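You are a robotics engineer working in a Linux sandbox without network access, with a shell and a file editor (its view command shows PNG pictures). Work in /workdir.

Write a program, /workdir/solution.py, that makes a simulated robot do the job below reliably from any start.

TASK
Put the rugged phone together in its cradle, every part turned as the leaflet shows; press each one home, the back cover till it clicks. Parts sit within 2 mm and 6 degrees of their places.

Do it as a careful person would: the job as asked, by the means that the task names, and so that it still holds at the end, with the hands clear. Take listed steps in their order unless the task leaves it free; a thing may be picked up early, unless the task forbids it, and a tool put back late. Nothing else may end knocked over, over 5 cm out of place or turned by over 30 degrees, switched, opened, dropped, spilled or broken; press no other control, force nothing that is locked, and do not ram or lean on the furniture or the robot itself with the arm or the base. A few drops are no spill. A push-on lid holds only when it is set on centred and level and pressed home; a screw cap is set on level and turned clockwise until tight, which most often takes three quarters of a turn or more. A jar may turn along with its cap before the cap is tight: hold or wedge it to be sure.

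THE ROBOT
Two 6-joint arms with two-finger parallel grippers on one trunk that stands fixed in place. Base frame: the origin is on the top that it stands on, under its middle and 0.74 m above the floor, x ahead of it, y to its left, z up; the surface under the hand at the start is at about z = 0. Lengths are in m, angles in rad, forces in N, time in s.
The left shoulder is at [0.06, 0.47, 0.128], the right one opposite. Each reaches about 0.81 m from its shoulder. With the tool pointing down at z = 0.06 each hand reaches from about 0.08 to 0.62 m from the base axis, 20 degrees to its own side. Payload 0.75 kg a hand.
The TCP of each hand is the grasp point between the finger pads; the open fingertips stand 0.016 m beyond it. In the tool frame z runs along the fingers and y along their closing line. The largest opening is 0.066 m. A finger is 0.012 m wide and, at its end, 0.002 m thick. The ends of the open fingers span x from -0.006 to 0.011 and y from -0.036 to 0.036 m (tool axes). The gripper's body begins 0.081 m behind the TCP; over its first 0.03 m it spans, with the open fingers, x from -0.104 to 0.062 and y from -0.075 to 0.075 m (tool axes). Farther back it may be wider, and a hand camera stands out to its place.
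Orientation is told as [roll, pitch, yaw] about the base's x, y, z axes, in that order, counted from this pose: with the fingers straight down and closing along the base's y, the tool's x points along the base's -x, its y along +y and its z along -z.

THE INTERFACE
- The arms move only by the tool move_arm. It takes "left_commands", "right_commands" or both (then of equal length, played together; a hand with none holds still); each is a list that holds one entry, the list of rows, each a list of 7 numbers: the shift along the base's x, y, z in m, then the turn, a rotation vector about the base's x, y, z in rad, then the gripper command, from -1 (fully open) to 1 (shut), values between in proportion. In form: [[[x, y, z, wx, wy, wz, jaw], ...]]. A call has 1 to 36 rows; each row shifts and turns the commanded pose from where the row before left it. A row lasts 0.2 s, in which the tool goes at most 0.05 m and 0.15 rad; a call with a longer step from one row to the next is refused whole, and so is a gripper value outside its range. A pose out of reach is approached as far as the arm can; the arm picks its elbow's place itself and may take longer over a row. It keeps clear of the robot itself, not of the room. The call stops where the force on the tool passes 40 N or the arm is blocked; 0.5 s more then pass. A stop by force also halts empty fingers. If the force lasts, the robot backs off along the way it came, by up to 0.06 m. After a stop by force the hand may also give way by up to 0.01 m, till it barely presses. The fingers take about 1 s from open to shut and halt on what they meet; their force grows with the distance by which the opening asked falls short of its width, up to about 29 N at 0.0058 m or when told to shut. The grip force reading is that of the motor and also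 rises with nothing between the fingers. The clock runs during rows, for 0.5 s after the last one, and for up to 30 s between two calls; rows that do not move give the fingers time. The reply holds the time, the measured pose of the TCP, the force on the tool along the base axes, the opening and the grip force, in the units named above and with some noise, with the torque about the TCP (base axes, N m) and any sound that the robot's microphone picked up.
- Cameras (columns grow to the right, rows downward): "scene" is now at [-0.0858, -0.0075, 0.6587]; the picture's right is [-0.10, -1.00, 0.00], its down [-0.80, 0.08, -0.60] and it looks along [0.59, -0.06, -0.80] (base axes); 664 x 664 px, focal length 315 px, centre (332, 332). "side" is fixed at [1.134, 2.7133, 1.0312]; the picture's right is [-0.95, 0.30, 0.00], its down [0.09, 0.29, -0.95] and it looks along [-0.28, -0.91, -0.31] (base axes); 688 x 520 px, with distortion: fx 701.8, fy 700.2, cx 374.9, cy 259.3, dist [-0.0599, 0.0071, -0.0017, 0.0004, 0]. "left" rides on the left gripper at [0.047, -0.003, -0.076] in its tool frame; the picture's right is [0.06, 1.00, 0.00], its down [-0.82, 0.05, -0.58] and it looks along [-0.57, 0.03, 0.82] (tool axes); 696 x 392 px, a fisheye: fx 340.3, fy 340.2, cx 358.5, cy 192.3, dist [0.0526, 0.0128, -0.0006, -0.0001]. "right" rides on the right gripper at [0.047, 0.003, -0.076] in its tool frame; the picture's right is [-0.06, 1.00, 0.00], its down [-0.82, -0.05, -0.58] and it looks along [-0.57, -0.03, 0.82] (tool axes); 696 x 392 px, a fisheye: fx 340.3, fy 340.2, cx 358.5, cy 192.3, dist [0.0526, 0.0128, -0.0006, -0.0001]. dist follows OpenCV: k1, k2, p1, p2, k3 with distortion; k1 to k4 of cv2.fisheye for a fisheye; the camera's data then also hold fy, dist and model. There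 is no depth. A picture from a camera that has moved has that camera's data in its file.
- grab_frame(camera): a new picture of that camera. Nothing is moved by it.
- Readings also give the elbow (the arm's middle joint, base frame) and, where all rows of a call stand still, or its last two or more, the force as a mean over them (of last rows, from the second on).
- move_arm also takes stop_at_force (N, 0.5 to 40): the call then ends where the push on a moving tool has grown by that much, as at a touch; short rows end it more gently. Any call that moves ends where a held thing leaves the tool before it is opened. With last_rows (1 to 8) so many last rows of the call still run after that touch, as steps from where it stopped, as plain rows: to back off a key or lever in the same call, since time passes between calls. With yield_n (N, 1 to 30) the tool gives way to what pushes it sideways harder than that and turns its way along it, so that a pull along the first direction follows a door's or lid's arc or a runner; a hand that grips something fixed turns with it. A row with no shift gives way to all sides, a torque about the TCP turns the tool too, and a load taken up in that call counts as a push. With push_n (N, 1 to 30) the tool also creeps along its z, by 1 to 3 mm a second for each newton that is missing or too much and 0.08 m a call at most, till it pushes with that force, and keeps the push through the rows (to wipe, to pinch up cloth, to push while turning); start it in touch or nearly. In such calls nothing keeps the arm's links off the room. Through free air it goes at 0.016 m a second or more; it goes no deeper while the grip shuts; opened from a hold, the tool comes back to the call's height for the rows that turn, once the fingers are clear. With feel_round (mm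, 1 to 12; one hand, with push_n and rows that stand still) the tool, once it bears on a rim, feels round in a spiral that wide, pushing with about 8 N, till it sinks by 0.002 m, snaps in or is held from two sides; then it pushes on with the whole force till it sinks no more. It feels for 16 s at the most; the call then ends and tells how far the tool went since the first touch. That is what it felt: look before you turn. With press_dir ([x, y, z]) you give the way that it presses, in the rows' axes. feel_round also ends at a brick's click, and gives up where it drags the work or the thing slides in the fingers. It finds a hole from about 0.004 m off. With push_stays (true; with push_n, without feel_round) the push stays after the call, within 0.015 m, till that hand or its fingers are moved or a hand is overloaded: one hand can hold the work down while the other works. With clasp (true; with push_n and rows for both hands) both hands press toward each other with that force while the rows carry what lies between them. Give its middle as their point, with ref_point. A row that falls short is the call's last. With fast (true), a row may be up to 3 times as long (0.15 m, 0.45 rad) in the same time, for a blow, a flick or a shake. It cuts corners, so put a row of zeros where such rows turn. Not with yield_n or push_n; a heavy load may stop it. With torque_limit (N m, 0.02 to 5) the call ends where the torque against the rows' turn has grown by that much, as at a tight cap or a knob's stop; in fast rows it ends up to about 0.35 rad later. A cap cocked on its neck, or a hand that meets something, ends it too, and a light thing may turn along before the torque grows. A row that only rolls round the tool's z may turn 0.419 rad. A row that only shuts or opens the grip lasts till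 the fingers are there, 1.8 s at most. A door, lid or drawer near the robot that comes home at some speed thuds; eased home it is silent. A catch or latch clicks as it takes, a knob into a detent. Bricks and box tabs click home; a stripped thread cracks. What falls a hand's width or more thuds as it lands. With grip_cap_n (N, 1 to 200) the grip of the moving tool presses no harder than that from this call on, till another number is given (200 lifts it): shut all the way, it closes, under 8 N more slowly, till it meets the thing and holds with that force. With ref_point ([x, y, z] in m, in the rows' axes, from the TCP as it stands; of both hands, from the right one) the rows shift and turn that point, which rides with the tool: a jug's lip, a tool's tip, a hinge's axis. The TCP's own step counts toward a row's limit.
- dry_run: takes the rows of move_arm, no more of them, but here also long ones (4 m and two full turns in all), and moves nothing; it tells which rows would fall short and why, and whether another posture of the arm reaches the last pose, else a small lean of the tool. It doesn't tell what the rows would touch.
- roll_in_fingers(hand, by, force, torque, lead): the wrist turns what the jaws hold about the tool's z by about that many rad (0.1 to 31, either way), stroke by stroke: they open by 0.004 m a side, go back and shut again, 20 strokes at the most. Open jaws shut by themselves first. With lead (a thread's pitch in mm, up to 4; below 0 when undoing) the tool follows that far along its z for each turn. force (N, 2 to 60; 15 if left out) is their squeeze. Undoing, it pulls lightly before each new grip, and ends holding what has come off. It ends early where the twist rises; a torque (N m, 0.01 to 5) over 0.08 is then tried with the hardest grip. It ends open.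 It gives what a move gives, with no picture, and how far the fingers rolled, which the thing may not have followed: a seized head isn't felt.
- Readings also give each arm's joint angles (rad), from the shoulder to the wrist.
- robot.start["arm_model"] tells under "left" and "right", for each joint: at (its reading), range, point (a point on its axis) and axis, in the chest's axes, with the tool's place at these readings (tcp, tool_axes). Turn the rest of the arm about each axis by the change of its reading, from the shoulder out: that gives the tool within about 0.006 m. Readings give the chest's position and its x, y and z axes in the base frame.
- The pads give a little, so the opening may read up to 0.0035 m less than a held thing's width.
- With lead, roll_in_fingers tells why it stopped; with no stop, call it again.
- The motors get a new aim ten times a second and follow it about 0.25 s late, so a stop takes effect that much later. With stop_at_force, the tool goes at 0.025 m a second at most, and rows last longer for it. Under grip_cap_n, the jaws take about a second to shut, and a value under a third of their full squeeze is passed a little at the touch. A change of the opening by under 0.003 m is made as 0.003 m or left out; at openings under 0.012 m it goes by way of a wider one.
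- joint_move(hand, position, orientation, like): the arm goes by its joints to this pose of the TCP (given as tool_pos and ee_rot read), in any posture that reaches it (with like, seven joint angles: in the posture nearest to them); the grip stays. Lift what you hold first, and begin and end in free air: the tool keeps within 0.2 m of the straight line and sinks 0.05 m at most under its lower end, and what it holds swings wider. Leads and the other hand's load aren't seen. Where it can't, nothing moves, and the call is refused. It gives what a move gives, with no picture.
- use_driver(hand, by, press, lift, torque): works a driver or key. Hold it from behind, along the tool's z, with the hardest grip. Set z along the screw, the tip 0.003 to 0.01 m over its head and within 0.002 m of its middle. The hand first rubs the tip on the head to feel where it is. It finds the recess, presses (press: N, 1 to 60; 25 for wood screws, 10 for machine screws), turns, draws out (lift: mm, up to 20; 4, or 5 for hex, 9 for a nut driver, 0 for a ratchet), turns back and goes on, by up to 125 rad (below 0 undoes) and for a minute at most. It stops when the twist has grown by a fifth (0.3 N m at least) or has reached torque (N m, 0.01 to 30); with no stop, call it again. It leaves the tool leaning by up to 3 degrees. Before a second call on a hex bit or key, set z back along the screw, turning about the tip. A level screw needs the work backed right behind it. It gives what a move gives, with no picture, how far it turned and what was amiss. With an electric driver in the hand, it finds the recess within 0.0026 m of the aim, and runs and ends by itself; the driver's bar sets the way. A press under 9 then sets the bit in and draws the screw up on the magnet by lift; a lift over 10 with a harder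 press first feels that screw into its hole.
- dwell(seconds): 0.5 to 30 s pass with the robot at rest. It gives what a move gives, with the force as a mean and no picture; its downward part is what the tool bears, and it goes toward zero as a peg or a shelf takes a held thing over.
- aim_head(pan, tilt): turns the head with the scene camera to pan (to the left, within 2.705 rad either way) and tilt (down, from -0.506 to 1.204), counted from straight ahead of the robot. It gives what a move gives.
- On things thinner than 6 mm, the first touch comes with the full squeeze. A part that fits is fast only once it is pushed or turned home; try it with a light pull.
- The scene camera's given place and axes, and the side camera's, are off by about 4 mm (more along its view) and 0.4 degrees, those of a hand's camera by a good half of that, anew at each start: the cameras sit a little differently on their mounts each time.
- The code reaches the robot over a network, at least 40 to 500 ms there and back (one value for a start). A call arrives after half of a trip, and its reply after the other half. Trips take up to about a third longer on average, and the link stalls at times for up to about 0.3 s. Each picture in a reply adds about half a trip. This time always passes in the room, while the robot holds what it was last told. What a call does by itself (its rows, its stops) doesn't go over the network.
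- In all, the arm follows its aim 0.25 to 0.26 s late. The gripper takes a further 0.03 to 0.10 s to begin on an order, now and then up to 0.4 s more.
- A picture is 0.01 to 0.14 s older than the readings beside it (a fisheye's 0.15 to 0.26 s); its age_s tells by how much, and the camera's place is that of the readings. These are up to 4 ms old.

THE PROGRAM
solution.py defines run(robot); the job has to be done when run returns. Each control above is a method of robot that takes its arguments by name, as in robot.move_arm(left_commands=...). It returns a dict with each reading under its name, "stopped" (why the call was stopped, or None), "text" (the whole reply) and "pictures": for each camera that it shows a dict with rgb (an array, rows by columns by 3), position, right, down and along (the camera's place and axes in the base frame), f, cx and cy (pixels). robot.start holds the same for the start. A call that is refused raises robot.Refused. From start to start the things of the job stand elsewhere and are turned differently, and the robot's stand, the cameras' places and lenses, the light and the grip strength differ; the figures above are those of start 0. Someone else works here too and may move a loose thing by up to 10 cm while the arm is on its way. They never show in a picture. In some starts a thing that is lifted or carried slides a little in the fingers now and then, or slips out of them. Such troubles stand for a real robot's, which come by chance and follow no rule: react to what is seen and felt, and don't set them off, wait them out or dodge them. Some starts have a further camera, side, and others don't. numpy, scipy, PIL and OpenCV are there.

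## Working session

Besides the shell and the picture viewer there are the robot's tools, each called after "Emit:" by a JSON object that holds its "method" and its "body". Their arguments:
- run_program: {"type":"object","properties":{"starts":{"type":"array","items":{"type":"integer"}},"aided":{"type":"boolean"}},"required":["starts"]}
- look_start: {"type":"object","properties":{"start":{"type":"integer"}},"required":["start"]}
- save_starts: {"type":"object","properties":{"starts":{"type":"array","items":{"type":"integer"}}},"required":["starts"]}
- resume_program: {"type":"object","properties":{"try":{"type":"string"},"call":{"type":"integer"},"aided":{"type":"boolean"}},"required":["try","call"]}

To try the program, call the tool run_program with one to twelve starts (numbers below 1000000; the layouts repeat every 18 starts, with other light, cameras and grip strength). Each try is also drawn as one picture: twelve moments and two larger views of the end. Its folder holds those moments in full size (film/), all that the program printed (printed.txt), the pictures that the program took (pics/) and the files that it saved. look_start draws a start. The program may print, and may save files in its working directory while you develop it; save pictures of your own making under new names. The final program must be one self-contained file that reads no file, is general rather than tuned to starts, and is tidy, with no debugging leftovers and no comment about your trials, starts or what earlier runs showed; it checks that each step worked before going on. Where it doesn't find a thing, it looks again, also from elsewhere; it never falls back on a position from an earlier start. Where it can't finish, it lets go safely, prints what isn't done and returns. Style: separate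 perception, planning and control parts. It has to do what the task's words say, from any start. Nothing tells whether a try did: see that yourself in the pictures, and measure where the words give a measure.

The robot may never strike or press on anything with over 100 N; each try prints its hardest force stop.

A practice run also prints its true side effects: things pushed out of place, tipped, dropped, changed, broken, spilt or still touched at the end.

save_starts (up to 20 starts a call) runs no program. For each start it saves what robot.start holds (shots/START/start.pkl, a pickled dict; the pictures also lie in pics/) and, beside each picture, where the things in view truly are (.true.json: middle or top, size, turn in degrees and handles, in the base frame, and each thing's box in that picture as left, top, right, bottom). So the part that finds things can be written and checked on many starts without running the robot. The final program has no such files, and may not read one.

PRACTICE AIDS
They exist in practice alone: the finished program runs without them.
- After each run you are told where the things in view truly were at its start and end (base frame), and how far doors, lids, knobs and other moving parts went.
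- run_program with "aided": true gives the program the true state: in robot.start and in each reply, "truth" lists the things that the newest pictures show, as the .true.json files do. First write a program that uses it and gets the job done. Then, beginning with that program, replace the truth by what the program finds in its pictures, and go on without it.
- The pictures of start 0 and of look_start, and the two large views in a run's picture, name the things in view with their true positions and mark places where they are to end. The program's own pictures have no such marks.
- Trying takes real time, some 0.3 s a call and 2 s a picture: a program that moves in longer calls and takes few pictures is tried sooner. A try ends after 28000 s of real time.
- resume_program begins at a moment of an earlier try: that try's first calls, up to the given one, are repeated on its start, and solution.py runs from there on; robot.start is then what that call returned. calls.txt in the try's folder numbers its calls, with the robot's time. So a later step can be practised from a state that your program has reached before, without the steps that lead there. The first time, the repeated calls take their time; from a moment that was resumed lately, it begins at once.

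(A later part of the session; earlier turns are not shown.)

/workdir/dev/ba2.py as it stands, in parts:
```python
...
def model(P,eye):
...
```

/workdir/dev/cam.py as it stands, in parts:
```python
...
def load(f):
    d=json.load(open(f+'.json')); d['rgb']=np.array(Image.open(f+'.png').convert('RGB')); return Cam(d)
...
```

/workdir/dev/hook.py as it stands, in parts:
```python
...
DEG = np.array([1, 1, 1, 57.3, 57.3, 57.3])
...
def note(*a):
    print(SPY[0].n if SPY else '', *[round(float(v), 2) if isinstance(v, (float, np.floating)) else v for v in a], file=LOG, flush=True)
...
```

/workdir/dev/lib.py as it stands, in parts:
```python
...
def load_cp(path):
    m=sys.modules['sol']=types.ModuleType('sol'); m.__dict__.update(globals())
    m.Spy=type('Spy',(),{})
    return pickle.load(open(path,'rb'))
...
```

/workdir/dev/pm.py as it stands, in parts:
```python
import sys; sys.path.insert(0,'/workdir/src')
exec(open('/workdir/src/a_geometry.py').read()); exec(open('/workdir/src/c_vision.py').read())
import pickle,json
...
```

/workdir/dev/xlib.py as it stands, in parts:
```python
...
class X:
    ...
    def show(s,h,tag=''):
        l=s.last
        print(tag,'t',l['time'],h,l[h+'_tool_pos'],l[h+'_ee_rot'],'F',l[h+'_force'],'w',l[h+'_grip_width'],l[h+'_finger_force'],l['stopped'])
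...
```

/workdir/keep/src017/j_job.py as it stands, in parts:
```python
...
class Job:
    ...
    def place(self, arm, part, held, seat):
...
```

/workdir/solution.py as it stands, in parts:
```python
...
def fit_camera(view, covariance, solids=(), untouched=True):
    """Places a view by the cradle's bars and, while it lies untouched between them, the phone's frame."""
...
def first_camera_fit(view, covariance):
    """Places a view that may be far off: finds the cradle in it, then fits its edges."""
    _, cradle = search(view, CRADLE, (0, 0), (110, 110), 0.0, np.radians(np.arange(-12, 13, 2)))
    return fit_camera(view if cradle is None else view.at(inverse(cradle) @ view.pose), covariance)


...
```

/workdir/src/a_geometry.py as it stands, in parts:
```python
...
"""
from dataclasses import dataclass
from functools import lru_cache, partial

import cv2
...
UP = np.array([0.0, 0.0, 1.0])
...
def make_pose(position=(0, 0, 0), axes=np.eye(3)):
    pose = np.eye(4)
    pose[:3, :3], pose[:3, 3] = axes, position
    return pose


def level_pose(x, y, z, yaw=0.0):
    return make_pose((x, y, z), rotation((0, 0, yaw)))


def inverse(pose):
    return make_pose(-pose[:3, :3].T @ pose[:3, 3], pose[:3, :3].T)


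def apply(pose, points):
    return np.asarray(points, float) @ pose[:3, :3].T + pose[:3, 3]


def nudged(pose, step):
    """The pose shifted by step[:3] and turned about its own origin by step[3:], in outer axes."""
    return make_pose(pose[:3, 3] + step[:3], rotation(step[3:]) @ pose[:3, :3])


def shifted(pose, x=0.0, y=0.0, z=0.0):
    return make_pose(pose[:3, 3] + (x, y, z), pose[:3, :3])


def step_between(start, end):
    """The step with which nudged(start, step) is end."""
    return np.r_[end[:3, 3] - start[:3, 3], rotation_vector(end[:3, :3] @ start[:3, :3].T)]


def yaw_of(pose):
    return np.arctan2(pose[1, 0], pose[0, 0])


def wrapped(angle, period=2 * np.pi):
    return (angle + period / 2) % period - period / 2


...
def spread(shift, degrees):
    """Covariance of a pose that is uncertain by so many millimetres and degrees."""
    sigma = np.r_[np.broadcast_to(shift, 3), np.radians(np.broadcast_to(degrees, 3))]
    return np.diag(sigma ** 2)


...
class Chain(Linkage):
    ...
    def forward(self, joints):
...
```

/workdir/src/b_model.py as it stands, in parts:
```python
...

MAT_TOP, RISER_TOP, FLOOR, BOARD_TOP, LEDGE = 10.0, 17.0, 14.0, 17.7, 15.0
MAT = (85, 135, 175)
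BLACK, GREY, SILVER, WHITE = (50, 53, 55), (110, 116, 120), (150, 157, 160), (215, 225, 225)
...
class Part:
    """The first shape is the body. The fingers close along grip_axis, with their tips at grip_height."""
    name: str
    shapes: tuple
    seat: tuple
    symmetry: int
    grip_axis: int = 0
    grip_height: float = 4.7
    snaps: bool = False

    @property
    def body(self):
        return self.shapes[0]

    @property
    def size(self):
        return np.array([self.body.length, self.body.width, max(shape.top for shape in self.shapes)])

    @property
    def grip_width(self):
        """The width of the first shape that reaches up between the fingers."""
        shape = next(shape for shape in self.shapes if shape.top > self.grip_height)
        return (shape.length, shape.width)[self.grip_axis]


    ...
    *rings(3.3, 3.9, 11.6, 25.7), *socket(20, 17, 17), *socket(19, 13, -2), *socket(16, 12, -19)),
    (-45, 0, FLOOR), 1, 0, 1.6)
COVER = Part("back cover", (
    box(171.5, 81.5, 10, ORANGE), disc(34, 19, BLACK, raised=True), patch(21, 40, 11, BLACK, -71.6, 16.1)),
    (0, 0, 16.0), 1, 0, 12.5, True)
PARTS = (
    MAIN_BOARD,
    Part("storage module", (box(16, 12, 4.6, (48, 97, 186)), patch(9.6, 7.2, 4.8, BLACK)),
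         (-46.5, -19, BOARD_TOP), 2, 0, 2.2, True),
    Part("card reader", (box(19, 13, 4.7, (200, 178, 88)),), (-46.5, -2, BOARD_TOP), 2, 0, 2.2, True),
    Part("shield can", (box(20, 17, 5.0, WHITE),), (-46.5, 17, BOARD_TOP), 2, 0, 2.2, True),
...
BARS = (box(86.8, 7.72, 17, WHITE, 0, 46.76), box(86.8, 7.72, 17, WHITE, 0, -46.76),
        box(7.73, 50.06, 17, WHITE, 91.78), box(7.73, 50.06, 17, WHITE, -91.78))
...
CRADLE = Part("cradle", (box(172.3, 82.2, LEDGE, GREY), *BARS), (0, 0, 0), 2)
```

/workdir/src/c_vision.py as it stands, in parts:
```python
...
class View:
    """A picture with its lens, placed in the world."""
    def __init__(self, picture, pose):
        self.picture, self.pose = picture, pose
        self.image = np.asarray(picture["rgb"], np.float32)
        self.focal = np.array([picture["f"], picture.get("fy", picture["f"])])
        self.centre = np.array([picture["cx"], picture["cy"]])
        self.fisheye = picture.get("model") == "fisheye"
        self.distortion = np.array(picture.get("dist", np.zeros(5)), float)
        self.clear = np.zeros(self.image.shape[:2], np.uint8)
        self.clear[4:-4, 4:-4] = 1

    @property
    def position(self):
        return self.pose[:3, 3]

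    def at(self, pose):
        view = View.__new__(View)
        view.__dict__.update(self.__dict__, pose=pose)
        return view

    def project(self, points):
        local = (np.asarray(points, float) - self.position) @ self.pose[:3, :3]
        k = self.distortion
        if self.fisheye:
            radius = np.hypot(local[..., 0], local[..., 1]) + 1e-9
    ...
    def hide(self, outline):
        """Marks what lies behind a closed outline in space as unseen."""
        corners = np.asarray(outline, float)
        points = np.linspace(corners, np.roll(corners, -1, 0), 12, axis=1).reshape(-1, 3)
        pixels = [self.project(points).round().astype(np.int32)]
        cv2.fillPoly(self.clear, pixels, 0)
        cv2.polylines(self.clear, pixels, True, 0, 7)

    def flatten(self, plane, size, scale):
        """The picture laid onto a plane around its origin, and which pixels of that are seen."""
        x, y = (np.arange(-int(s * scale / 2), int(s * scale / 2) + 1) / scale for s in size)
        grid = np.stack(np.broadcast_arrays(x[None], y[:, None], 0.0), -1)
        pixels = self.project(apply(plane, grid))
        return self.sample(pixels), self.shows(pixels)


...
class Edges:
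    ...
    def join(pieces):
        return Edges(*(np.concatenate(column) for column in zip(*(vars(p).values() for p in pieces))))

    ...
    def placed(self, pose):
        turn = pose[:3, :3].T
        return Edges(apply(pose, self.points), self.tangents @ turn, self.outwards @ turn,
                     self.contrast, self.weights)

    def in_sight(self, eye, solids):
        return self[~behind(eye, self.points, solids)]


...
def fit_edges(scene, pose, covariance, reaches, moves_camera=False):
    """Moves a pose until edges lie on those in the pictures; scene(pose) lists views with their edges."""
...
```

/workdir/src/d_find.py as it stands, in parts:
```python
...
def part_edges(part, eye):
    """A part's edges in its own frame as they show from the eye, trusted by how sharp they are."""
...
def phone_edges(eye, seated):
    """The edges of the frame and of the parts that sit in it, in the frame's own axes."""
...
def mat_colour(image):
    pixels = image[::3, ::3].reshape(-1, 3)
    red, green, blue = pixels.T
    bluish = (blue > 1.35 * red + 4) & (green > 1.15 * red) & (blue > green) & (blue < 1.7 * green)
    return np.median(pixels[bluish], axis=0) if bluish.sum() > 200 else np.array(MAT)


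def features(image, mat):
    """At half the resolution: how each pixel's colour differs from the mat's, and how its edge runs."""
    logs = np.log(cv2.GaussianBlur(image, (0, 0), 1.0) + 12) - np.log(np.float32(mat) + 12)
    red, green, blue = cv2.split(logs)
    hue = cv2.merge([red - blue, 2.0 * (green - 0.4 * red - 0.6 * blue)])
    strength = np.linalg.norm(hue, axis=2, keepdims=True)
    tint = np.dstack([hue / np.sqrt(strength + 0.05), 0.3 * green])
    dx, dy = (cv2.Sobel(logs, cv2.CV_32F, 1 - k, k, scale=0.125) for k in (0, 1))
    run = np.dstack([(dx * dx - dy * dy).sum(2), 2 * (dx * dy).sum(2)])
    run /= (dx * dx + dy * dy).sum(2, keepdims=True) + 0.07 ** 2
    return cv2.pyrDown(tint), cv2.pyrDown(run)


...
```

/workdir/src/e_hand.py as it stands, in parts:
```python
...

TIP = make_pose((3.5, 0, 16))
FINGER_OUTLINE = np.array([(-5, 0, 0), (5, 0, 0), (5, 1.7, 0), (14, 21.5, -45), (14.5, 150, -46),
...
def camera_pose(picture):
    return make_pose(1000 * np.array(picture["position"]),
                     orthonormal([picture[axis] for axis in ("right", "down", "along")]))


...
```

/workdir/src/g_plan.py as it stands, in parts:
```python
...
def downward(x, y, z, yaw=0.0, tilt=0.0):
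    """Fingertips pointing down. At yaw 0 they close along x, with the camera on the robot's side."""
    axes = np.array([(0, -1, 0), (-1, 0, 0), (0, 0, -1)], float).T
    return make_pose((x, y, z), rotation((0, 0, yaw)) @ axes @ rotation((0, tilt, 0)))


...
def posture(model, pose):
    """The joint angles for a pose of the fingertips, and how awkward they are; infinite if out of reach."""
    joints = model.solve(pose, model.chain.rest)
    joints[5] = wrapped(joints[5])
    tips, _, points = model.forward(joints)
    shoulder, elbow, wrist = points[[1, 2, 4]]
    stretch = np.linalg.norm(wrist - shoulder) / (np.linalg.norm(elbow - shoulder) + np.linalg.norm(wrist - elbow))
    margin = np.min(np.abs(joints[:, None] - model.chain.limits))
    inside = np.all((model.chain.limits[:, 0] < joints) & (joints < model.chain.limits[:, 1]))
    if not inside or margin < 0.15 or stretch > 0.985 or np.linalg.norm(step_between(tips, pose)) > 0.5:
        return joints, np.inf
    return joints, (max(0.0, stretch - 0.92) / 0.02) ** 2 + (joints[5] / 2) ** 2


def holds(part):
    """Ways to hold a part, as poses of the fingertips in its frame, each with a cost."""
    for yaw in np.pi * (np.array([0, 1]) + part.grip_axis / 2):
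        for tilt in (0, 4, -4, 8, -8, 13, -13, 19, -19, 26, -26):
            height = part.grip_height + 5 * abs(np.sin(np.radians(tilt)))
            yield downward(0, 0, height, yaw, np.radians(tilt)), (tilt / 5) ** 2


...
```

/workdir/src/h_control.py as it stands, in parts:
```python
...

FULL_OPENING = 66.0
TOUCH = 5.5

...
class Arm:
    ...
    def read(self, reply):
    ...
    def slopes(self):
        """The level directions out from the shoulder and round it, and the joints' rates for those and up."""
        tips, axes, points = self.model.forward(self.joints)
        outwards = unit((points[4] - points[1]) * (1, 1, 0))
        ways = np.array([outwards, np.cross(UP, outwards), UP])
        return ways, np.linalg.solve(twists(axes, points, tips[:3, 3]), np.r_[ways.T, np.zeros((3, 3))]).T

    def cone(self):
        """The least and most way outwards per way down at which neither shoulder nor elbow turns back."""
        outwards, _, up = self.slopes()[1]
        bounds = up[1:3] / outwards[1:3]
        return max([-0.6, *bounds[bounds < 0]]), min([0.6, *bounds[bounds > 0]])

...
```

View /workdir/runs/021_start11/film.png

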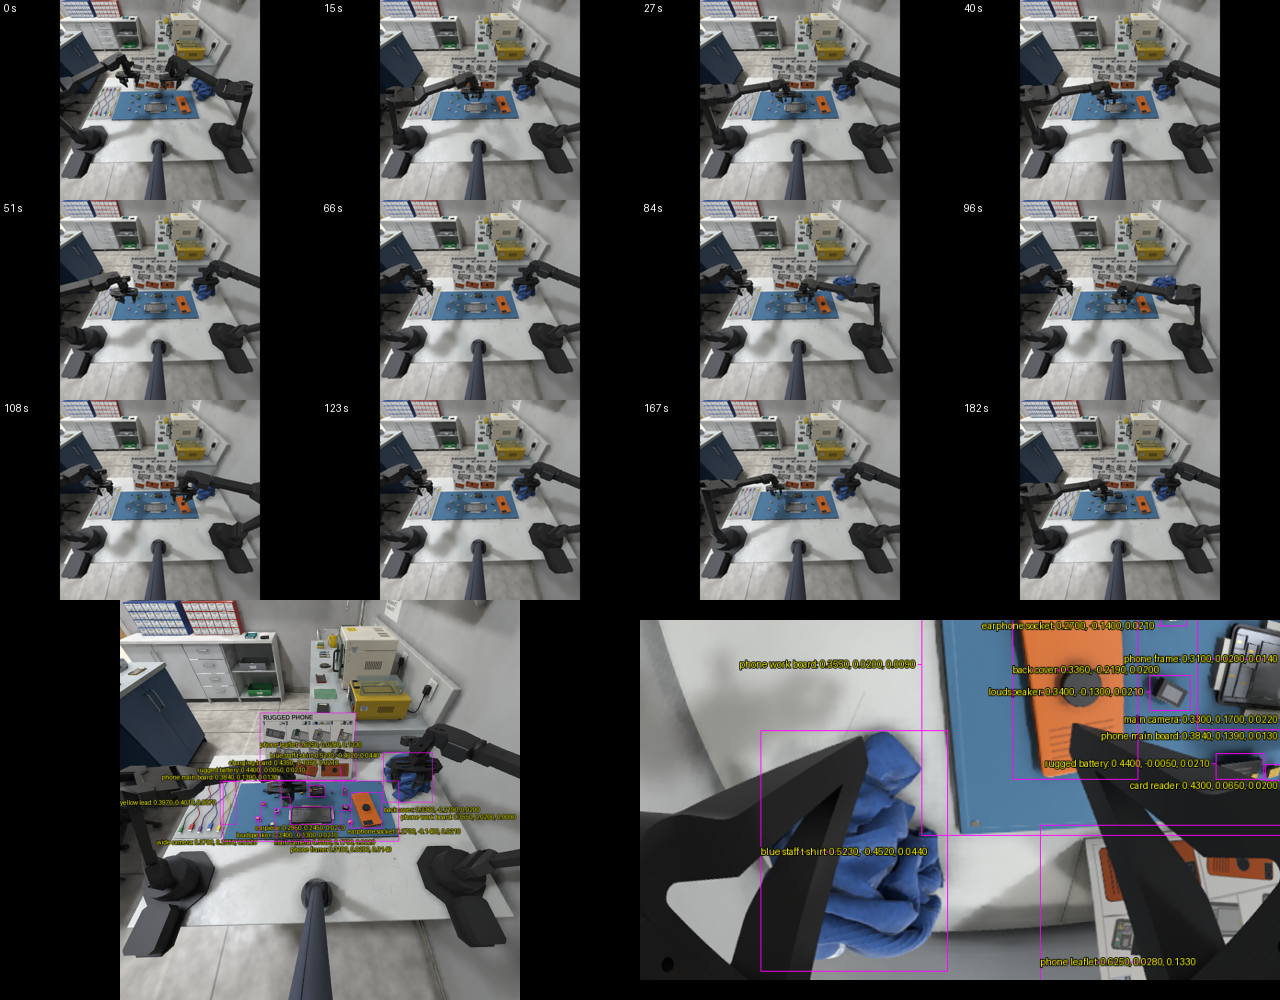

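```bash
cd /workdir && cat > dev/an22.py <<'E'
exec(open('dev/lib.py').read())
import re,os
rows=[]
for run in sorted(glob.glob('runs/021*')):
    cps=sorted(glob.glob(run+'/cp*.pkl'),key=lambda f:int(f.split('cp')[-1][:-4]))
    job=load_cp(cps[-1])[0]; L=pickle.load(open(run+'/log.pkl','rb')); A={a.name:a for a in job.arms}
    for l in open(run+'/notes.txt'):
        w=l.split()
        if len(w)>1 and w[1]=='pick': side='left' if ' left ' in l else 'right'; part=w[2]+w[3][:3]
        if len(w)>1 and w[1] in('rested',):
            v=[float(x) for x in re.findall(r'-?\d+\.?\d*',l)]; a=A[side]; a.read(L[int(v[0])-1][2])
            _,_,p=a.model.forward(a.joints); s,e,wr=p[[1,2,4]]
            st=np.linalg.norm(wr-s)/(np.linalg.norm(e-s)+np.linalg.norm(wr-e))
            rows.append((st,v[1],v[2],v[3],g[1],g[2],g[3],a.slopes()[0][0,:2]@v[1:3],a.slopes()[0][0,:2]@g[1:3],*a.cone()))
        if len(w)>1 and w[1]=='glide': g=[float(x) for x in re.findall(r'-?\d+\.?\d*',l)]
R=np.array(rows)
for lo,hi in ((0,.7),(.7,.8),(.8,.87),(.87,.91),(.91,.93),(.93,.95),(.95,1)):
    r=R[(R[:,0]>=lo)&(R[:,0]<hi)]
    if len(r): print(lo,hi,len(r),'rested z %.2f+-%.2f rad %.2f+-%.2f | glide z %.2f+-%.2f rad %.2f+-%.2f'%(r[:,3].mean(),r[:,3].std(),r[:,7].mean(),r[:,7].std(),r[:,6].mean(),r[:,6].std(),r[:,8].mean(),r[:,8].std()),r[:,9:].mean(0))
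T=json.load(open('shots/0/pics/000_scene.true.json'))['things']
for t in T: print(t['name'],t['centre'],t.get('size'),t.get('yaw'))
job=load_cp('runs/021_start7/cp52.pkl')[0]
for part in (PARTS[2],PARTS[12],PARTS[3]):
    pose=[v for k,v in job.places.items() if k.name==part.name][0]
    for arm in job.arms:
        o=[]
        for hold,c in holds(part):
            j,cost=posture(arm.model,shifted(pose@hold,z=20)); _,_,p=arm.model.forward(j); s,e,wr=p[[1,2,4]]
            if np.isfinite(cost): o.append('%.0f:%.3f'%(np.sqrt(c)*5,np.linalg.norm(wr-s)/(np.linalg.norm(e-s)+np.linalg.norm(wr-e))))
        print(part.name,arm.name,' '.join(o))
E
python3 dev/an22.py
```

```text
0 0.7 33 rested z 0.15+-0.34 rad 0.05+-0.64 | glide z -0.08+-0.26 rad 0.08+-0.45 [-0.6   0.31]
0.7 0.8 18 rested z 0.37+-0.45 rad -0.26+-0.89 | glide z -0.00+-0.28 rad 0.02+-0.39 [-0.53  0.24]
0.8 0.87 16 rested z 0.35+-0.56 rad 0.42+-1.23 | glide z 0.10+-0.37 rad 0.10+-0.56 [-0.37  0.21]
0.87 0.91 5 rested z 0.42+-0.72 rad -0.44+-0.55 | glide z 0.21+-0.58 rad 0.20+-0.69 [-0.28  0.2 ]
0.91 0.93 4 rested z 0.72+-1.11 rad 0.68+-0.77 | glide z 0.07+-0.31 rad 0.40+-0.37 [-0.22  0.19]
0.93 0.95 9 rested z 1.85+-1.13 rad 0.01+-1.00 | glide z 0.68+-0.89 rad -0.02+-0.69 [-0.16  0.19]
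0.95 1 2 rested z 0.14+-0.17 rad -0.31+-1.16 | glide z 1.26+-0.87 rad 1.69+-0.04 [-0.13  0.19]
phone main board [0.43, 0.185, 0.02] [0.029, 0.056, 0.005] -82.0
earpiece [0.295, 0.245, 0.021] [0.012, 0.015, 0.008] -15.0
earphone socket [0.27, -0.14, 0.021] [0.014, 0.012, 0.008] -76.0
loudspeaker [0.34, -0.13, 0.021] [0.018, 0.03, 0.008] -20.0
coin motor [0.43, -0.075, 0.021] [0.013, 0.013, 0.008] -90.0
rugged battery [0.44, -0.005, 0.021] [0.068, 0.056, 0.008] -85.0
shield can [0.455, 0.115, 0.02] [0.02, 0.017, 0.005] -100.0
card reader [0.43, 0.065, 0.02] [0.019, 0.013, 0.005] -78.0
storage module [0.45, 0.245, 0.02] [0.016, 0.012, 0.005] -10.0
main camera [0.33, 0.17, 0.022] [0.017, 0.017, 0.01] -75.0
wide camera [0.37, 0.235, 0.022] [0.014, 0.014, 0.01] -102.0
front camera [0.265, 0.18, 0.021] [0.011, 0.011, 0.008] -70.0
charging board [0.435, -0.135, 0.021] [0.014, 0.042, 0.007] -100.0
back cover [0.332, -0.258, 0.02] [0.172, 0.082, 0.02] -179.0
phone frame [0.31, 0.02, 0.014] [0.172, 0.082, 0.008] -90.0
phone work board [0.355, 0.02, 0.009] [0.7, 0.3, 0.017] -90.0
card reader left 0:0.875 4:0.886 4:0.865 8:0.896 8:0.855 13:0.910 13:0.843 19:0.926 19:0.830 26:0.944 26:0.815 0:0.870 4:0.860 4:0.881 8:0.850 8:0.891 13:0.838 13:0.905 19:0.825 19:0.920 26:0.810 26:0.939
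card reader right 19:0.973 26:0.946 19:0.968 26:0.941
battery left 0:0.969 4:0.948 8:0.927 13:0.900 19:0.869 26:0.833 0:0.977 4:0.956 8:0.935 13:0.909 19:0.877 26:0.841
battery right 0:0.966 4:0.985 4:0.948 8:0.930 13:0.907 19:0.880 26:0.849 0:0.957 4:0.938 4:0.975 8:0.920 13:0.897 19:0.870 26:0.840
shield can left 0:0.835 4:0.815 4:0.855 8:0.795 8:0.875 13:0.769 13:0.899 19:0.740 19:0.928 26:0.706 26:0.959 0:0.844 4:0.864 4:0.824 8:0.884 8:0.803 13:0.908 13:0.778 19:0.936 19:0.748 26:0.967 26:0.714
shield can right 
```

```bash
cd /workdir && cp -r src keep/src_ctx5 && python3 - <<'E'
import re
def sub(f,a,b,n=1):
    s=open(f).read(); assert a in s,(f,a); open(f,'w').write(s.replace(a,b) if n==0 else s.replace(a,b,n))
# geometry
sub('src/a_geometry.py','''def wrapped(angle''','''def tilt_of(pose):
    """The angle between the pose's z and the vertical, up or down."""
    return np.arccos(min(1.0, abs(pose[2, 2])))


def levelled(pose, z):
    return level_pose(*pose[:2, 3], z, yaw_of(pose))


def wrapped(angle''')
# model
sub('src/b_model.py','''MAT_TOP, RISER_TOP, FLOOR, BOARD_TOP, LEDGE = 10.0, 17.0, 14.0, 17.7, 15.0
''','''MAT_TOP, RISER_TOP, FLOOR, BOARD_TOP, LEDGE, FENCE_TOP = 10.0, 17.0, 14.0, 17.7, 15.0, 16.5
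MAT_CORNERS = ((-350, -105), (350, 195))
''')
sub('src/b_model.py','''    """The first shape is the body. The fingers close along grip_axis, with their tips at grip_height."""''',
'''    """The first shape is the body. In the phone the fingers have room along grip_axis, down to grip_height.

    symmetry is the number of turns in which it looks the same, or zero for a round part.
    """''')
sub('src/b_model.py','''    snaps: bool = False
''','''    snaps: bool = False
    press_spot: tuple = (0, 0)
''')
sub('src/b_model.py','''    @property
    def grip_width(self):
        """The width of the first shape that reaches up between the fingers."""
        shape = next(shape for shape in self.shapes if shape.top > self.grip_height)
        return (shape.length, shape.width)[self.grip_axis]
''','''    @property
    def handle(self):
        """The first shape that reaches up between the fingers."""
        return next(shape for shape in self.shapes if shape.top > self.grip_height)
''')
sub('src/b_model.py',"(-45, 0, FLOOR), 1, 0, 1.6)","(-45, 0, FLOOR), 1, 0, 1.6, press_spot=(-1.5, 6.5))")
# search
s=open('src/d_find.py').read(); i=s.index('def features(')
s=s[:i]+'''def features(image, ground):
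    """At half the resolution: how each pixel's colour differs from the ground's, and how its edge runs."""
    logs = np.log(cv2.GaussianBlur(image, (0, 0), 1.0) + 12) - np.log(np.float32(ground) + 12)
    red, green, blue = cv2.split(logs)
    hue = cv2.merge([red - blue, 2.0 * (green - 0.4 * red - 0.6 * blue)])
    strength = np.linalg.norm(hue, axis=2, keepdims=True)
    tint = np.dstack([hue / np.sqrt(strength + 0.05), 0.3 * green])
    dx, dy = (cv2.Sobel(logs, cv2.CV_32F, 1 - k, k, scale=0.125) for k in (0, 1))
    run = np.dstack([(dx * dx - dy * dy).sum(2), 2 * (dx * dy).sum(2)])
    run /= (dx * dx + dy * dy).sum(2, keepdims=True) + 0.07 ** 2
    return cv2.pyrDown(tint), cv2.pyrDown(run)


@lru_cache(maxsize=2000)
def template(part, yaw, scale, ground):
    """The features of a part seen from above with a rim of ground, and the mask of the two."""
    extent = np.max([(abs(s.x) + s.length / 2, abs(s.y) + s.width / 2) for s in part.shapes], axis=0) + 2.5 / scale
    half = int(np.linalg.norm(extent) * scale) + 1
    steps = np.arange(-4 * half, 4 * half + 1) / (4 * scale)
    x = steps[None] * np.cos(yaw) + steps[:, None] * np.sin(yaw)
    y = steps[:, None] * np.cos(yaw) - steps[None] * np.sin(yaw)
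    image = np.full(x.shape + (3,), ground, np.float32)
    for shape in part.shapes:
        u, v = abs(x - shape.x) / shape.length, abs(y - shape.y) / shape.width
        image[(np.hypot(u, v) if shape.round else np.maximum(u, v)) < 0.5] = shape.colour
    mask = np.float32((abs(x) < extent[0]) & (abs(y) < extent[1]))[::4, ::4]
    return [layer * mask[..., None] for layer in features(cv2.pyrDown(image), ground)], mask


def search(views, part, plane, size, yaws=None, fineness=1.0, ground=MAT):
    """Where on a window of a plane the views show most nearly the part: the likeness, up to 1, and the pose."""
    span = np.linalg.norm(part.size[:2])
    scale = float(np.clip(60 / span, 0.45, 1.5)) * fineness
    if yaws is None:
        count = int(np.ceil(max(56, span * 0.8) * fineness ** 2 / part.symmetry)) if part.symmetry else 1
        yaws = np.arange(count) * 2 * np.pi / max(1, part.symmetry) / count
    window, cover, sums, energies = np.array(size) + 1.2 * span + 12 / scale, 0.0, [0.0, 0.0], [0.0, 0.0]
    for view in views:
        image, seen = view.flatten(plane @ make_pose(UP * part.body.top), window, 2 * scale)
        seen = np.float32(cv2.pyrDown(np.float32(seen)) > 0.95)
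        cover += seen
        for k, layer in enumerate(features(image, mat_colour(view.image) * ground / MAT)):
            sums[k] += layer * seen[..., None]
            energies[k] += (layer ** 2).sum(2) * seen
    best = (0.0, plane)
    for yaw in yaws:
        drawn, mask = template(part, float(yaw), scale, ground)
        likeness = 0.0
        for layer, energy, model in zip(sums, energies, drawn):
            own = (model ** 2).sum(2)
            shown = 0.75 * cv2.matchTemplate(cover, own, cv2.TM_CCORR) + 0.25 * len(views) * own.sum()
            likeness += cv2.matchTemplate(layer, model, cv2.TM_CCORR) / (cv2.matchTemplate(energy, mask, cv2.TM_CCORR) + shown)
        _, top, _, pixel = cv2.minMaxLoc(likeness)
        if top > best[0]:
            offset = (np.array(pixel) + len(mask) // 2 - (np.array(image.shape[1::-1]) - 1) / 4) / scale
            best = (top, plane @ level_pose(*offset, 0.0, yaw))
    return best


def search_near(views, part, pose, size, degrees=12):
    """The same around a pose that is roughly known, on the ground that lies there."""
    yaws = np.radians(np.arange(-degrees, degrees + 1, 3)) if part.symmetry else [0.0]
    in_cradle = part is not COVER and np.all(abs(pose[:2, 3]) < CRADLE.size[:2] / 2)
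    return search(views, part, pose, (size, size), yaws, ground=GREY if in_cradle else MAT)


'''
open('src/d_find.py','w').write(s)
sub('src/c_vision.py','''    def at(self, pose):
        view = View.__new__(View)
        view.__dict__.update(self.__dict__, pose=pose)
        return view
''','''    def at(self, pose):
        view = copy(self)
        view.pose = pose
        return view
''')
sub('src/c_vision.py','''        self.picture, self.pose = picture, pose
''','''        self.pose = pose
''')
sub('src/c_vision.py','''        cv2.fillPoly(self.clear, pixels, 0)
''','''        self.clear = cv2.fillPoly(self.clear.copy(), pixels, 0)
''')
sub('src/a_geometry.py','from dataclasses','from copy import copy\nfrom dataclasses')
sub('src/e_hand.py','''    _, cradle = search(view, CRADLE, (0, 0), (110, 110), 0.0, np.radians(np.arange(-12, 13, 2)))
    return fit_camera(view if cradle is None else view.at(inverse(cradle) @ view.pose), covariance)''',
'''    _, cradle = search([view], CRADLE, np.eye(4), (110, 110), np.radians(np.arange(-12, 13, 2)))
    return fit_camera(view.at(inverse(cradle) @ view.pose), covariance)''')
E
cat > src/f_locate.py <<'E'
# ======================================================================================
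# Perception: where things lie
# ======================================================================================

LIKE = 0.45


def likeness_of(match):
    return match[0]


def find_cradle(picture):
    """The cradle in a picture from the head: the likeness, and the pose of the robot's base in the world."""
    likeness, cradle = search([View(picture, camera_pose(picture))], CRADLE, make_pose((300, 0, 0)), (400, 600))
    return likeness, inverse(level_pose(*cradle[:3, 3], wrapped(yaw_of(cradle) + np.pi / 2, np.pi) - np.pi / 2))


def fit_phone(view, pose, seated, solids):
    """Fits the phone, which can slide a little in its cradle."""
    def scene(pose):
        edges = phone_edges(apply(inverse(pose), view.position), seated).placed(pose)
        return [(view, edges.in_sight(view.position, solids))]

    return fit_edges(scene, pose, spread((0.8, 0.8, 0.25), (0.08, 0.08, 0.5)), (6, 4, 2.5, 2))


def fit_part(views, part, pose, covariance, solids=(), reaches=(6, 4, 2.5, 2)):
    """Fits a part's edges in some views."""
    def scene(pose):
        return [(view, part_edges(part, apply(inverse(pose), view.position)).placed(pose).in_sight(view.position, solids))
                for view in views]

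    return fit_edges(scene, pose, covariance, reaches)


def fit_held(view, part, held):
    """Fits a part in the fingers, where it may have slid. The view is placed in the fingertips' frame."""
    doubt = spread((1.0, 0.3, 0.05), (0.3, 1.5, 0.5 if part.symmetry else 0.01))
    fit = fit_part([view], part, held, doubt)
    doubt = spread((1.5, 0.3, 0.7), (0.3, 6.0, 0.5 if part.symmetry else 0.01))
    slid = max((fit_part([view], part, shifted(held, x), doubt) for x in (0, -2, 2, -4, 4, -6, 6)),
               key=lambda other: other.agreement)
    note("slid", fit.agreement, slid.agreement, step_between(held, slid.pose) * DEG)  # dev
    return slid if slid.agreement > fit.agreement + 0.2 else fit


def outline(part, pose, margin=0.0):
    half = part.size[:2] / 2 + margin
    return apply(pose, [(x * half[0], y * half[1], part.body.top) for x, y in ((1, 1), (-1, 1), (-1, -1), (1, -1))])


def without(views, things):
    """The views with these things, each a part and its pose, masked out."""
    views = [copy(view) for view in views]
    for view in views:
        for part, pose in things:
            view.hide(outline(part, pose))
    return views


def best_match(views, part, foot):
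    """The place in any one of the views that is most like the part: the likeness and the pose."""
    best = (0.0, np.eye(4))
    for view in views:
        height = view.position[2]
        plane = level_pose(*(view.position + view.pose[:3, 2] * 0.75 * height)[:2], foot)
        likeness, pose = search([view], part, plane, (1.3 * height, 0.85 * height), fineness=0.6)
        if likeness > LIKE - 0.05:
            best = max(best, search([view], part, level_pose(*pose[:3, 3]), (8, 8)), key=likeness_of)
    return best


def find_parts(views, parts):
    """The poses of those parts that the views show. The surest match goes first and claims its place."""
    feet = {part: MAT_TOP if part is COVER else RISER_TOP for part in parts}
    views = without(views, [(CRADLE, np.eye(4))])
    matches, found = {part: best_match(views, part, feet[part]) for part in parts}, {}
    while matches:
        part = max(matches, key=lambda candidate: likeness_of(matches[candidate]))
        likeness, pose = matches.pop(part)
        note("found", part.name, likeness, pose[:3, 3], np.degrees(yaw_of(pose)))  # dev
        if likeness < LIKE:
            break
        found[part], views = pose, without(views, [(part, pose)])
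        for other, (_, rival) in matches.items():
            if np.all(abs(apply(inverse(pose), rival[:3, 3])[:2]) < part.size[:2] / 2 + 3):
                matches[other] = best_match(views, other, feet[other])
    return found


def find_stray(views, part, centre, size):
    """Finds a part that may lie on anything and at a slant, in views from several sides: a score and its pose."""
    guesses = [search(views, part, level_pose(*centre[:2], foot), (size, size), fineness=0.7, ground=ground)
               for foot in (10, 14, 18, 23) for ground in (MAT, GREY)]
    tried, best = [], (0.0, guesses[0][1])
    for _, pose in sorted(guesses, key=likeness_of, reverse=True):
        if any(np.linalg.norm((pose - other)[:2, 3]) < 4 for other in tried):
            continue
        tried.append(pose)
        for step in (1.0, 1.0, 0.5):
            changes = [np.zeros(6), *(sign * step * np.diag([0, 0, 3, 0.25, 0.25, 0])[2:5] for sign in (1, -1))]
            likeness, pose = max((search_near(views, part, nudged(pose, change), 6, 6) for change in np.vstack(changes)),
                                 key=likeness_of)
        fit = fit_part(views, part, pose, spread(2.0, (8, 8, 4 if part.symmetry else 0.01)))
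        note("stray", likeness, fit.agreement, fit.pose[:3, 3], np.degrees(tilt_of(fit.pose)))  # dev
        best = max(best, ((likeness + fit.agreement) / 2, fit.pose), key=likeness_of)
    return best


class Bench:
    """What is known of the things on the mat. Seats are poses in the phone, whose own pose is frame."""

    def __init__(self):
        self.frame = np.eye(4)
        self.places, self.seats, self.seated, self.risers = {}, {}, {}, []

    def seat(self, part):
        return self.frame @ self.seats[part]

    def enter(self, part, pose):
        """Notes a part that is seen for the first time. Its seat is the one that takes the least turn."""
        self.places[part] = pose
        self.seats[part] = level_pose(*part.seat, yaw_of(pose) - wrapped(yaw_of(pose), 2 * np.pi / max(1, part.symmetry)))
        if part is not COVER:
            self.risers.append((levelled(pose, 0.0), (*part.size[:2], RISER_TOP)))

    def update(self, part, pose):
        """Notes where a part has got to. Of the turns that look alike, it keeps the one it had."""
        if part not in self.seats:
            return self.enter(part, pose)
        turn = yaw_of(self.places[part]) - yaw_of(pose)
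        pose = pose @ level_pose(0, 0, 0, turn - (wrapped(turn, 2 * np.pi / part.symmetry) if part.symmetry else 0.0))
        on_riser = any(np.linalg.norm((pose - riser)[:2, 3]) < max(size[:2]) / 2 for riser, size in self.risers)
        support = RISER_TOP if on_riser and pose[2, 3] > (MAT_TOP + RISER_TOP) / 2 else MAT_TOP
        flat = np.all(abs(outline(part, pose)[:, 2] - part.body.top - support) < 2.5)
        self.places[part] = levelled(pose, support) if flat else pose

    def others(self, part=None):
        """The other parts, loose or seated, each with its pose."""
        poses = {**self.places, **{other: self.seat(other) for other in self.seated}}
        return [(other, pose) for other, pose in poses.items() if other is not part]

    def solids(self, part=None):
        return [(pose, other.size) for other, pose in self.others(part)]

    def obstacles(self, part):
        """All that stands up from the mat but for this part."""
        bars = [(level_pose(bar.x, bar.y, 0), (bar.length, bar.width, bar.top)) for bar in BARS]
        return [*self.solids(part), *self.risers, *bars, (self.frame, (*CRADLE.size[:2], FENCE_TOP))]

    def in_pocket(self, part):
        """Whether the part lies over its pocket and no higher than the fences around that."""
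        misses = outline(part, self.places[part]) - outline(part, self.seat(part))
        return np.linalg.norm(misses[:, :2], axis=1).max() < 2.0 and misses[:, 2].max() < 3.2


E
python3 - <<'E'
s=open('/workdir/src/g_plan.py').read(); i=s.index('def holds(')
s=s[:i].replace('(max(0.0, stretch - 0.92) / 0.02) ** 2','(max(0.0, stretch - 0.86) / 0.02) ** 2')+'''def intrusion(points, obstacles):
    """How deep the deepest of some points lies under the top of an obstacle."""
    depth = 0.0
    for pose, size in obstacles:
        local = apply(inverse(pose), points)
        inside = np.all(abs(local[:, :2]) < np.array(size[:2]) / 2, axis=1)
        depth = max(depth, np.max(size[2] - local[inside, 2], initial=0.0))
    return depth


def finger_room(tips, width, obstacles):
    """How far fingers at a pose may open around a part of that width, and what the lack of room costs."""
    options = []
    for margin in (14, 10, 7):
        opening = min(FULL_OPENING, width + margin)
        flank = [(y, 0) for y in np.linspace(width / 2 + 1, opening / 2 + 3, 4)] + [(opening / 2 + 5, -5)]
        points = [(x, side * y, z) for x in (-6, 0, 6) for side in (1, -1) for y, z in flank]
        options.append((opening, (14 - margin) / 2 + 30 * intrusion(apply(tips, points), obstacles)))
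    return min(options, key=lambda option: option[1])


@dataclass
class Grasp:
    """A way to take a part: the fingertips' pose in its frame, its width there, and how far they open."""
    arm: "Arm"
    hold: np.ndarray
    width: float
    opening: float
    cramped: bool


def plan_grasp(arms, part, pose, goal, obstacles, axes):
    """The grasp, closing along one of these axes, with which a part is best taken from a pose to a goal."""
    options = []
    for axis, half_turns, tilt in product(axes, (0, 1), np.radians((0, 4, -4, 8, -8, 13, -13, 19, -19, 26, -26))):
        hold = downward(0, 0, part.grip_height + 5 * abs(np.sin(tilt)), np.pi * (half_turns + axis / 2), tilt)
        width, leans = (part.handle.length, part.handle.width)[axis], np.degrees([tilt_of(place @ hold) for place in (pose, goal)])
        if width < FULL_OPENING - 6 and leans.max() < 32:
            opening, cramp = finger_room(pose @ hold, width, obstacles)
            options.append((np.mean((leans / 5) ** 2) + cramp, Grasp(None, hold, width, opening, cramp > 0)))
    least, best = np.inf, None
    for (cost, grasp), arm in product(sorted(options, key=lambda option: option[0]), arms):
        if cost < least:
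            cost += sum(posture(arm.model, shifted(place @ grasp.hold, z=20))[1] for place in (pose, goal))
            if cost < least:
                least, best = cost, replace(grasp, arm=arm)
    return best


def free_spot(model, part, pose, held, obstacles):
    """The nearest pose on the mat at which a held part has room all round and the arm is at ease."""
    half = part.size[:2] / 2 + (5 if part is COVER else 16)
    footprint = [(x, y, 0) for x, y in product(*(np.linspace(-h, h, int(h / 3) + 2) for h in half))]
    grid = product(np.arange(-320, 321, 15), np.arange(-80, 141, 15), (yaw_of(pose), np.pi / 2, -np.pi / 2))
    for x, y, yaw in sorted(grid, key=lambda spot: np.hypot(*(spot[:2] - pose[:2, 3])) + 50 * abs(wrapped(spot[2] - yaw_of(pose)))):
        spot = level_pose(x, y, MAT_TOP, yaw)
        corners = outline(part, spot, 3.0)[:, :2]
        if (np.all((MAT_CORNERS[0] < corners) & (corners < MAT_CORNERS[1])) and not intrusion(apply(spot, footprint), obstacles)
                and posture(model, shifted(spot @ inverse(held), z=20))[1] < 4):
            return spot
    return None


def plan_circle(arms, point, distance):
    """The arm that best looks at a point from three sides, and the poses of its fingertips for that."""
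    plans = []
    for arm in arms:
        sides = [min(((posture(arm.model, pose)[1] + (tilt / 8) ** 2, pose) for tilt in (0, 10, -10, 20, -20)
                      for pose in [downward(point[0], min(point[1], 170), RISER_TOP, yaw, np.radians(tilt))
                                   @ make_pose((12, 0, -distance))]), key=lambda side: side[0])
                 for yaw in (-1.5, 0.0, 1.5)]
        plans.append((sum(min(cost, 100) for cost, _ in sides), arm, [pose for cost, pose in sides if np.isfinite(cost)]))
    return min(plans, key=lambda plan: plan[0])[1:]


'''
open('/workdir/src/g_plan.py','w').write(s)
def sub(f,a,b):
    f='/workdir/'+f; s=open(f).read(); assert a in s,(f,a); open(f,'w').write(s.replace(a,b,1))
sub('src/a_geometry.py','from dataclasses import dataclass\nfrom functools import lru_cache, partial\n','from dataclasses import dataclass, replace\nfrom functools import lru_cache, partial\nfrom itertools import product\n')
sub('src/h_control.py','FULL_OPENING = 66.0\n','')
sub('src/e_hand.py','TIP = make_pose','FULL_OPENING = 66.0\nTIP = make_pose')
E
grep -n "heard" runs/021_start8/printed.txt | head -3; python3 - <<'E'
import pickle,collections
L=pickle.load(open('/workdir/runs/021_start8/log.pkl','rb'))
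c=collections.Counter((n,str(r.get('heard'))) for n,k,r in L); print(c)
print([ (r['text'][-330:]) for n,k,r in L if 'feel_round' in k][0])
print([r['text'] for n,k,r in L if n=='grab_frame'][0])
E
```

```text
Counter({('move_arm', 'None'): 714, ('grab_frame', 'None'): 112, ('move_arm', 'snap'): 8})
0.016, 1.211, -0.524]
right_elbow: [0.1762, -0.288, 0.3451]
right joints allow a turn about the tool's z of: [3.491, -2.443]
the right tool went since the first touch: [0.0008, 0.0013, 0.0]
chest position: [0.0002, -0.0, 0.128]
chest axes: [[1.0, 0.0, 0.0001], [0.0, 1.0, 0.0], [-0.0001, 0.0, 1.0]]
head pan, tilt: [-0.101, 1.075]
takenTraceback (most recent call last):
  File "<stdin>", line 126, in <module>
  File "<stdin>", line 3, in sub
AssertionError: ('src/e_hand.py', '    _, cradle = search(view, CRADLE, (0, 0), (110, 110), 0.0, np.radians(np.arange(-12, 13, 2)))\n    return fit_camera(view if cradle is None else view.at(inverse(cradle) @ view.pose), covariance)')
```

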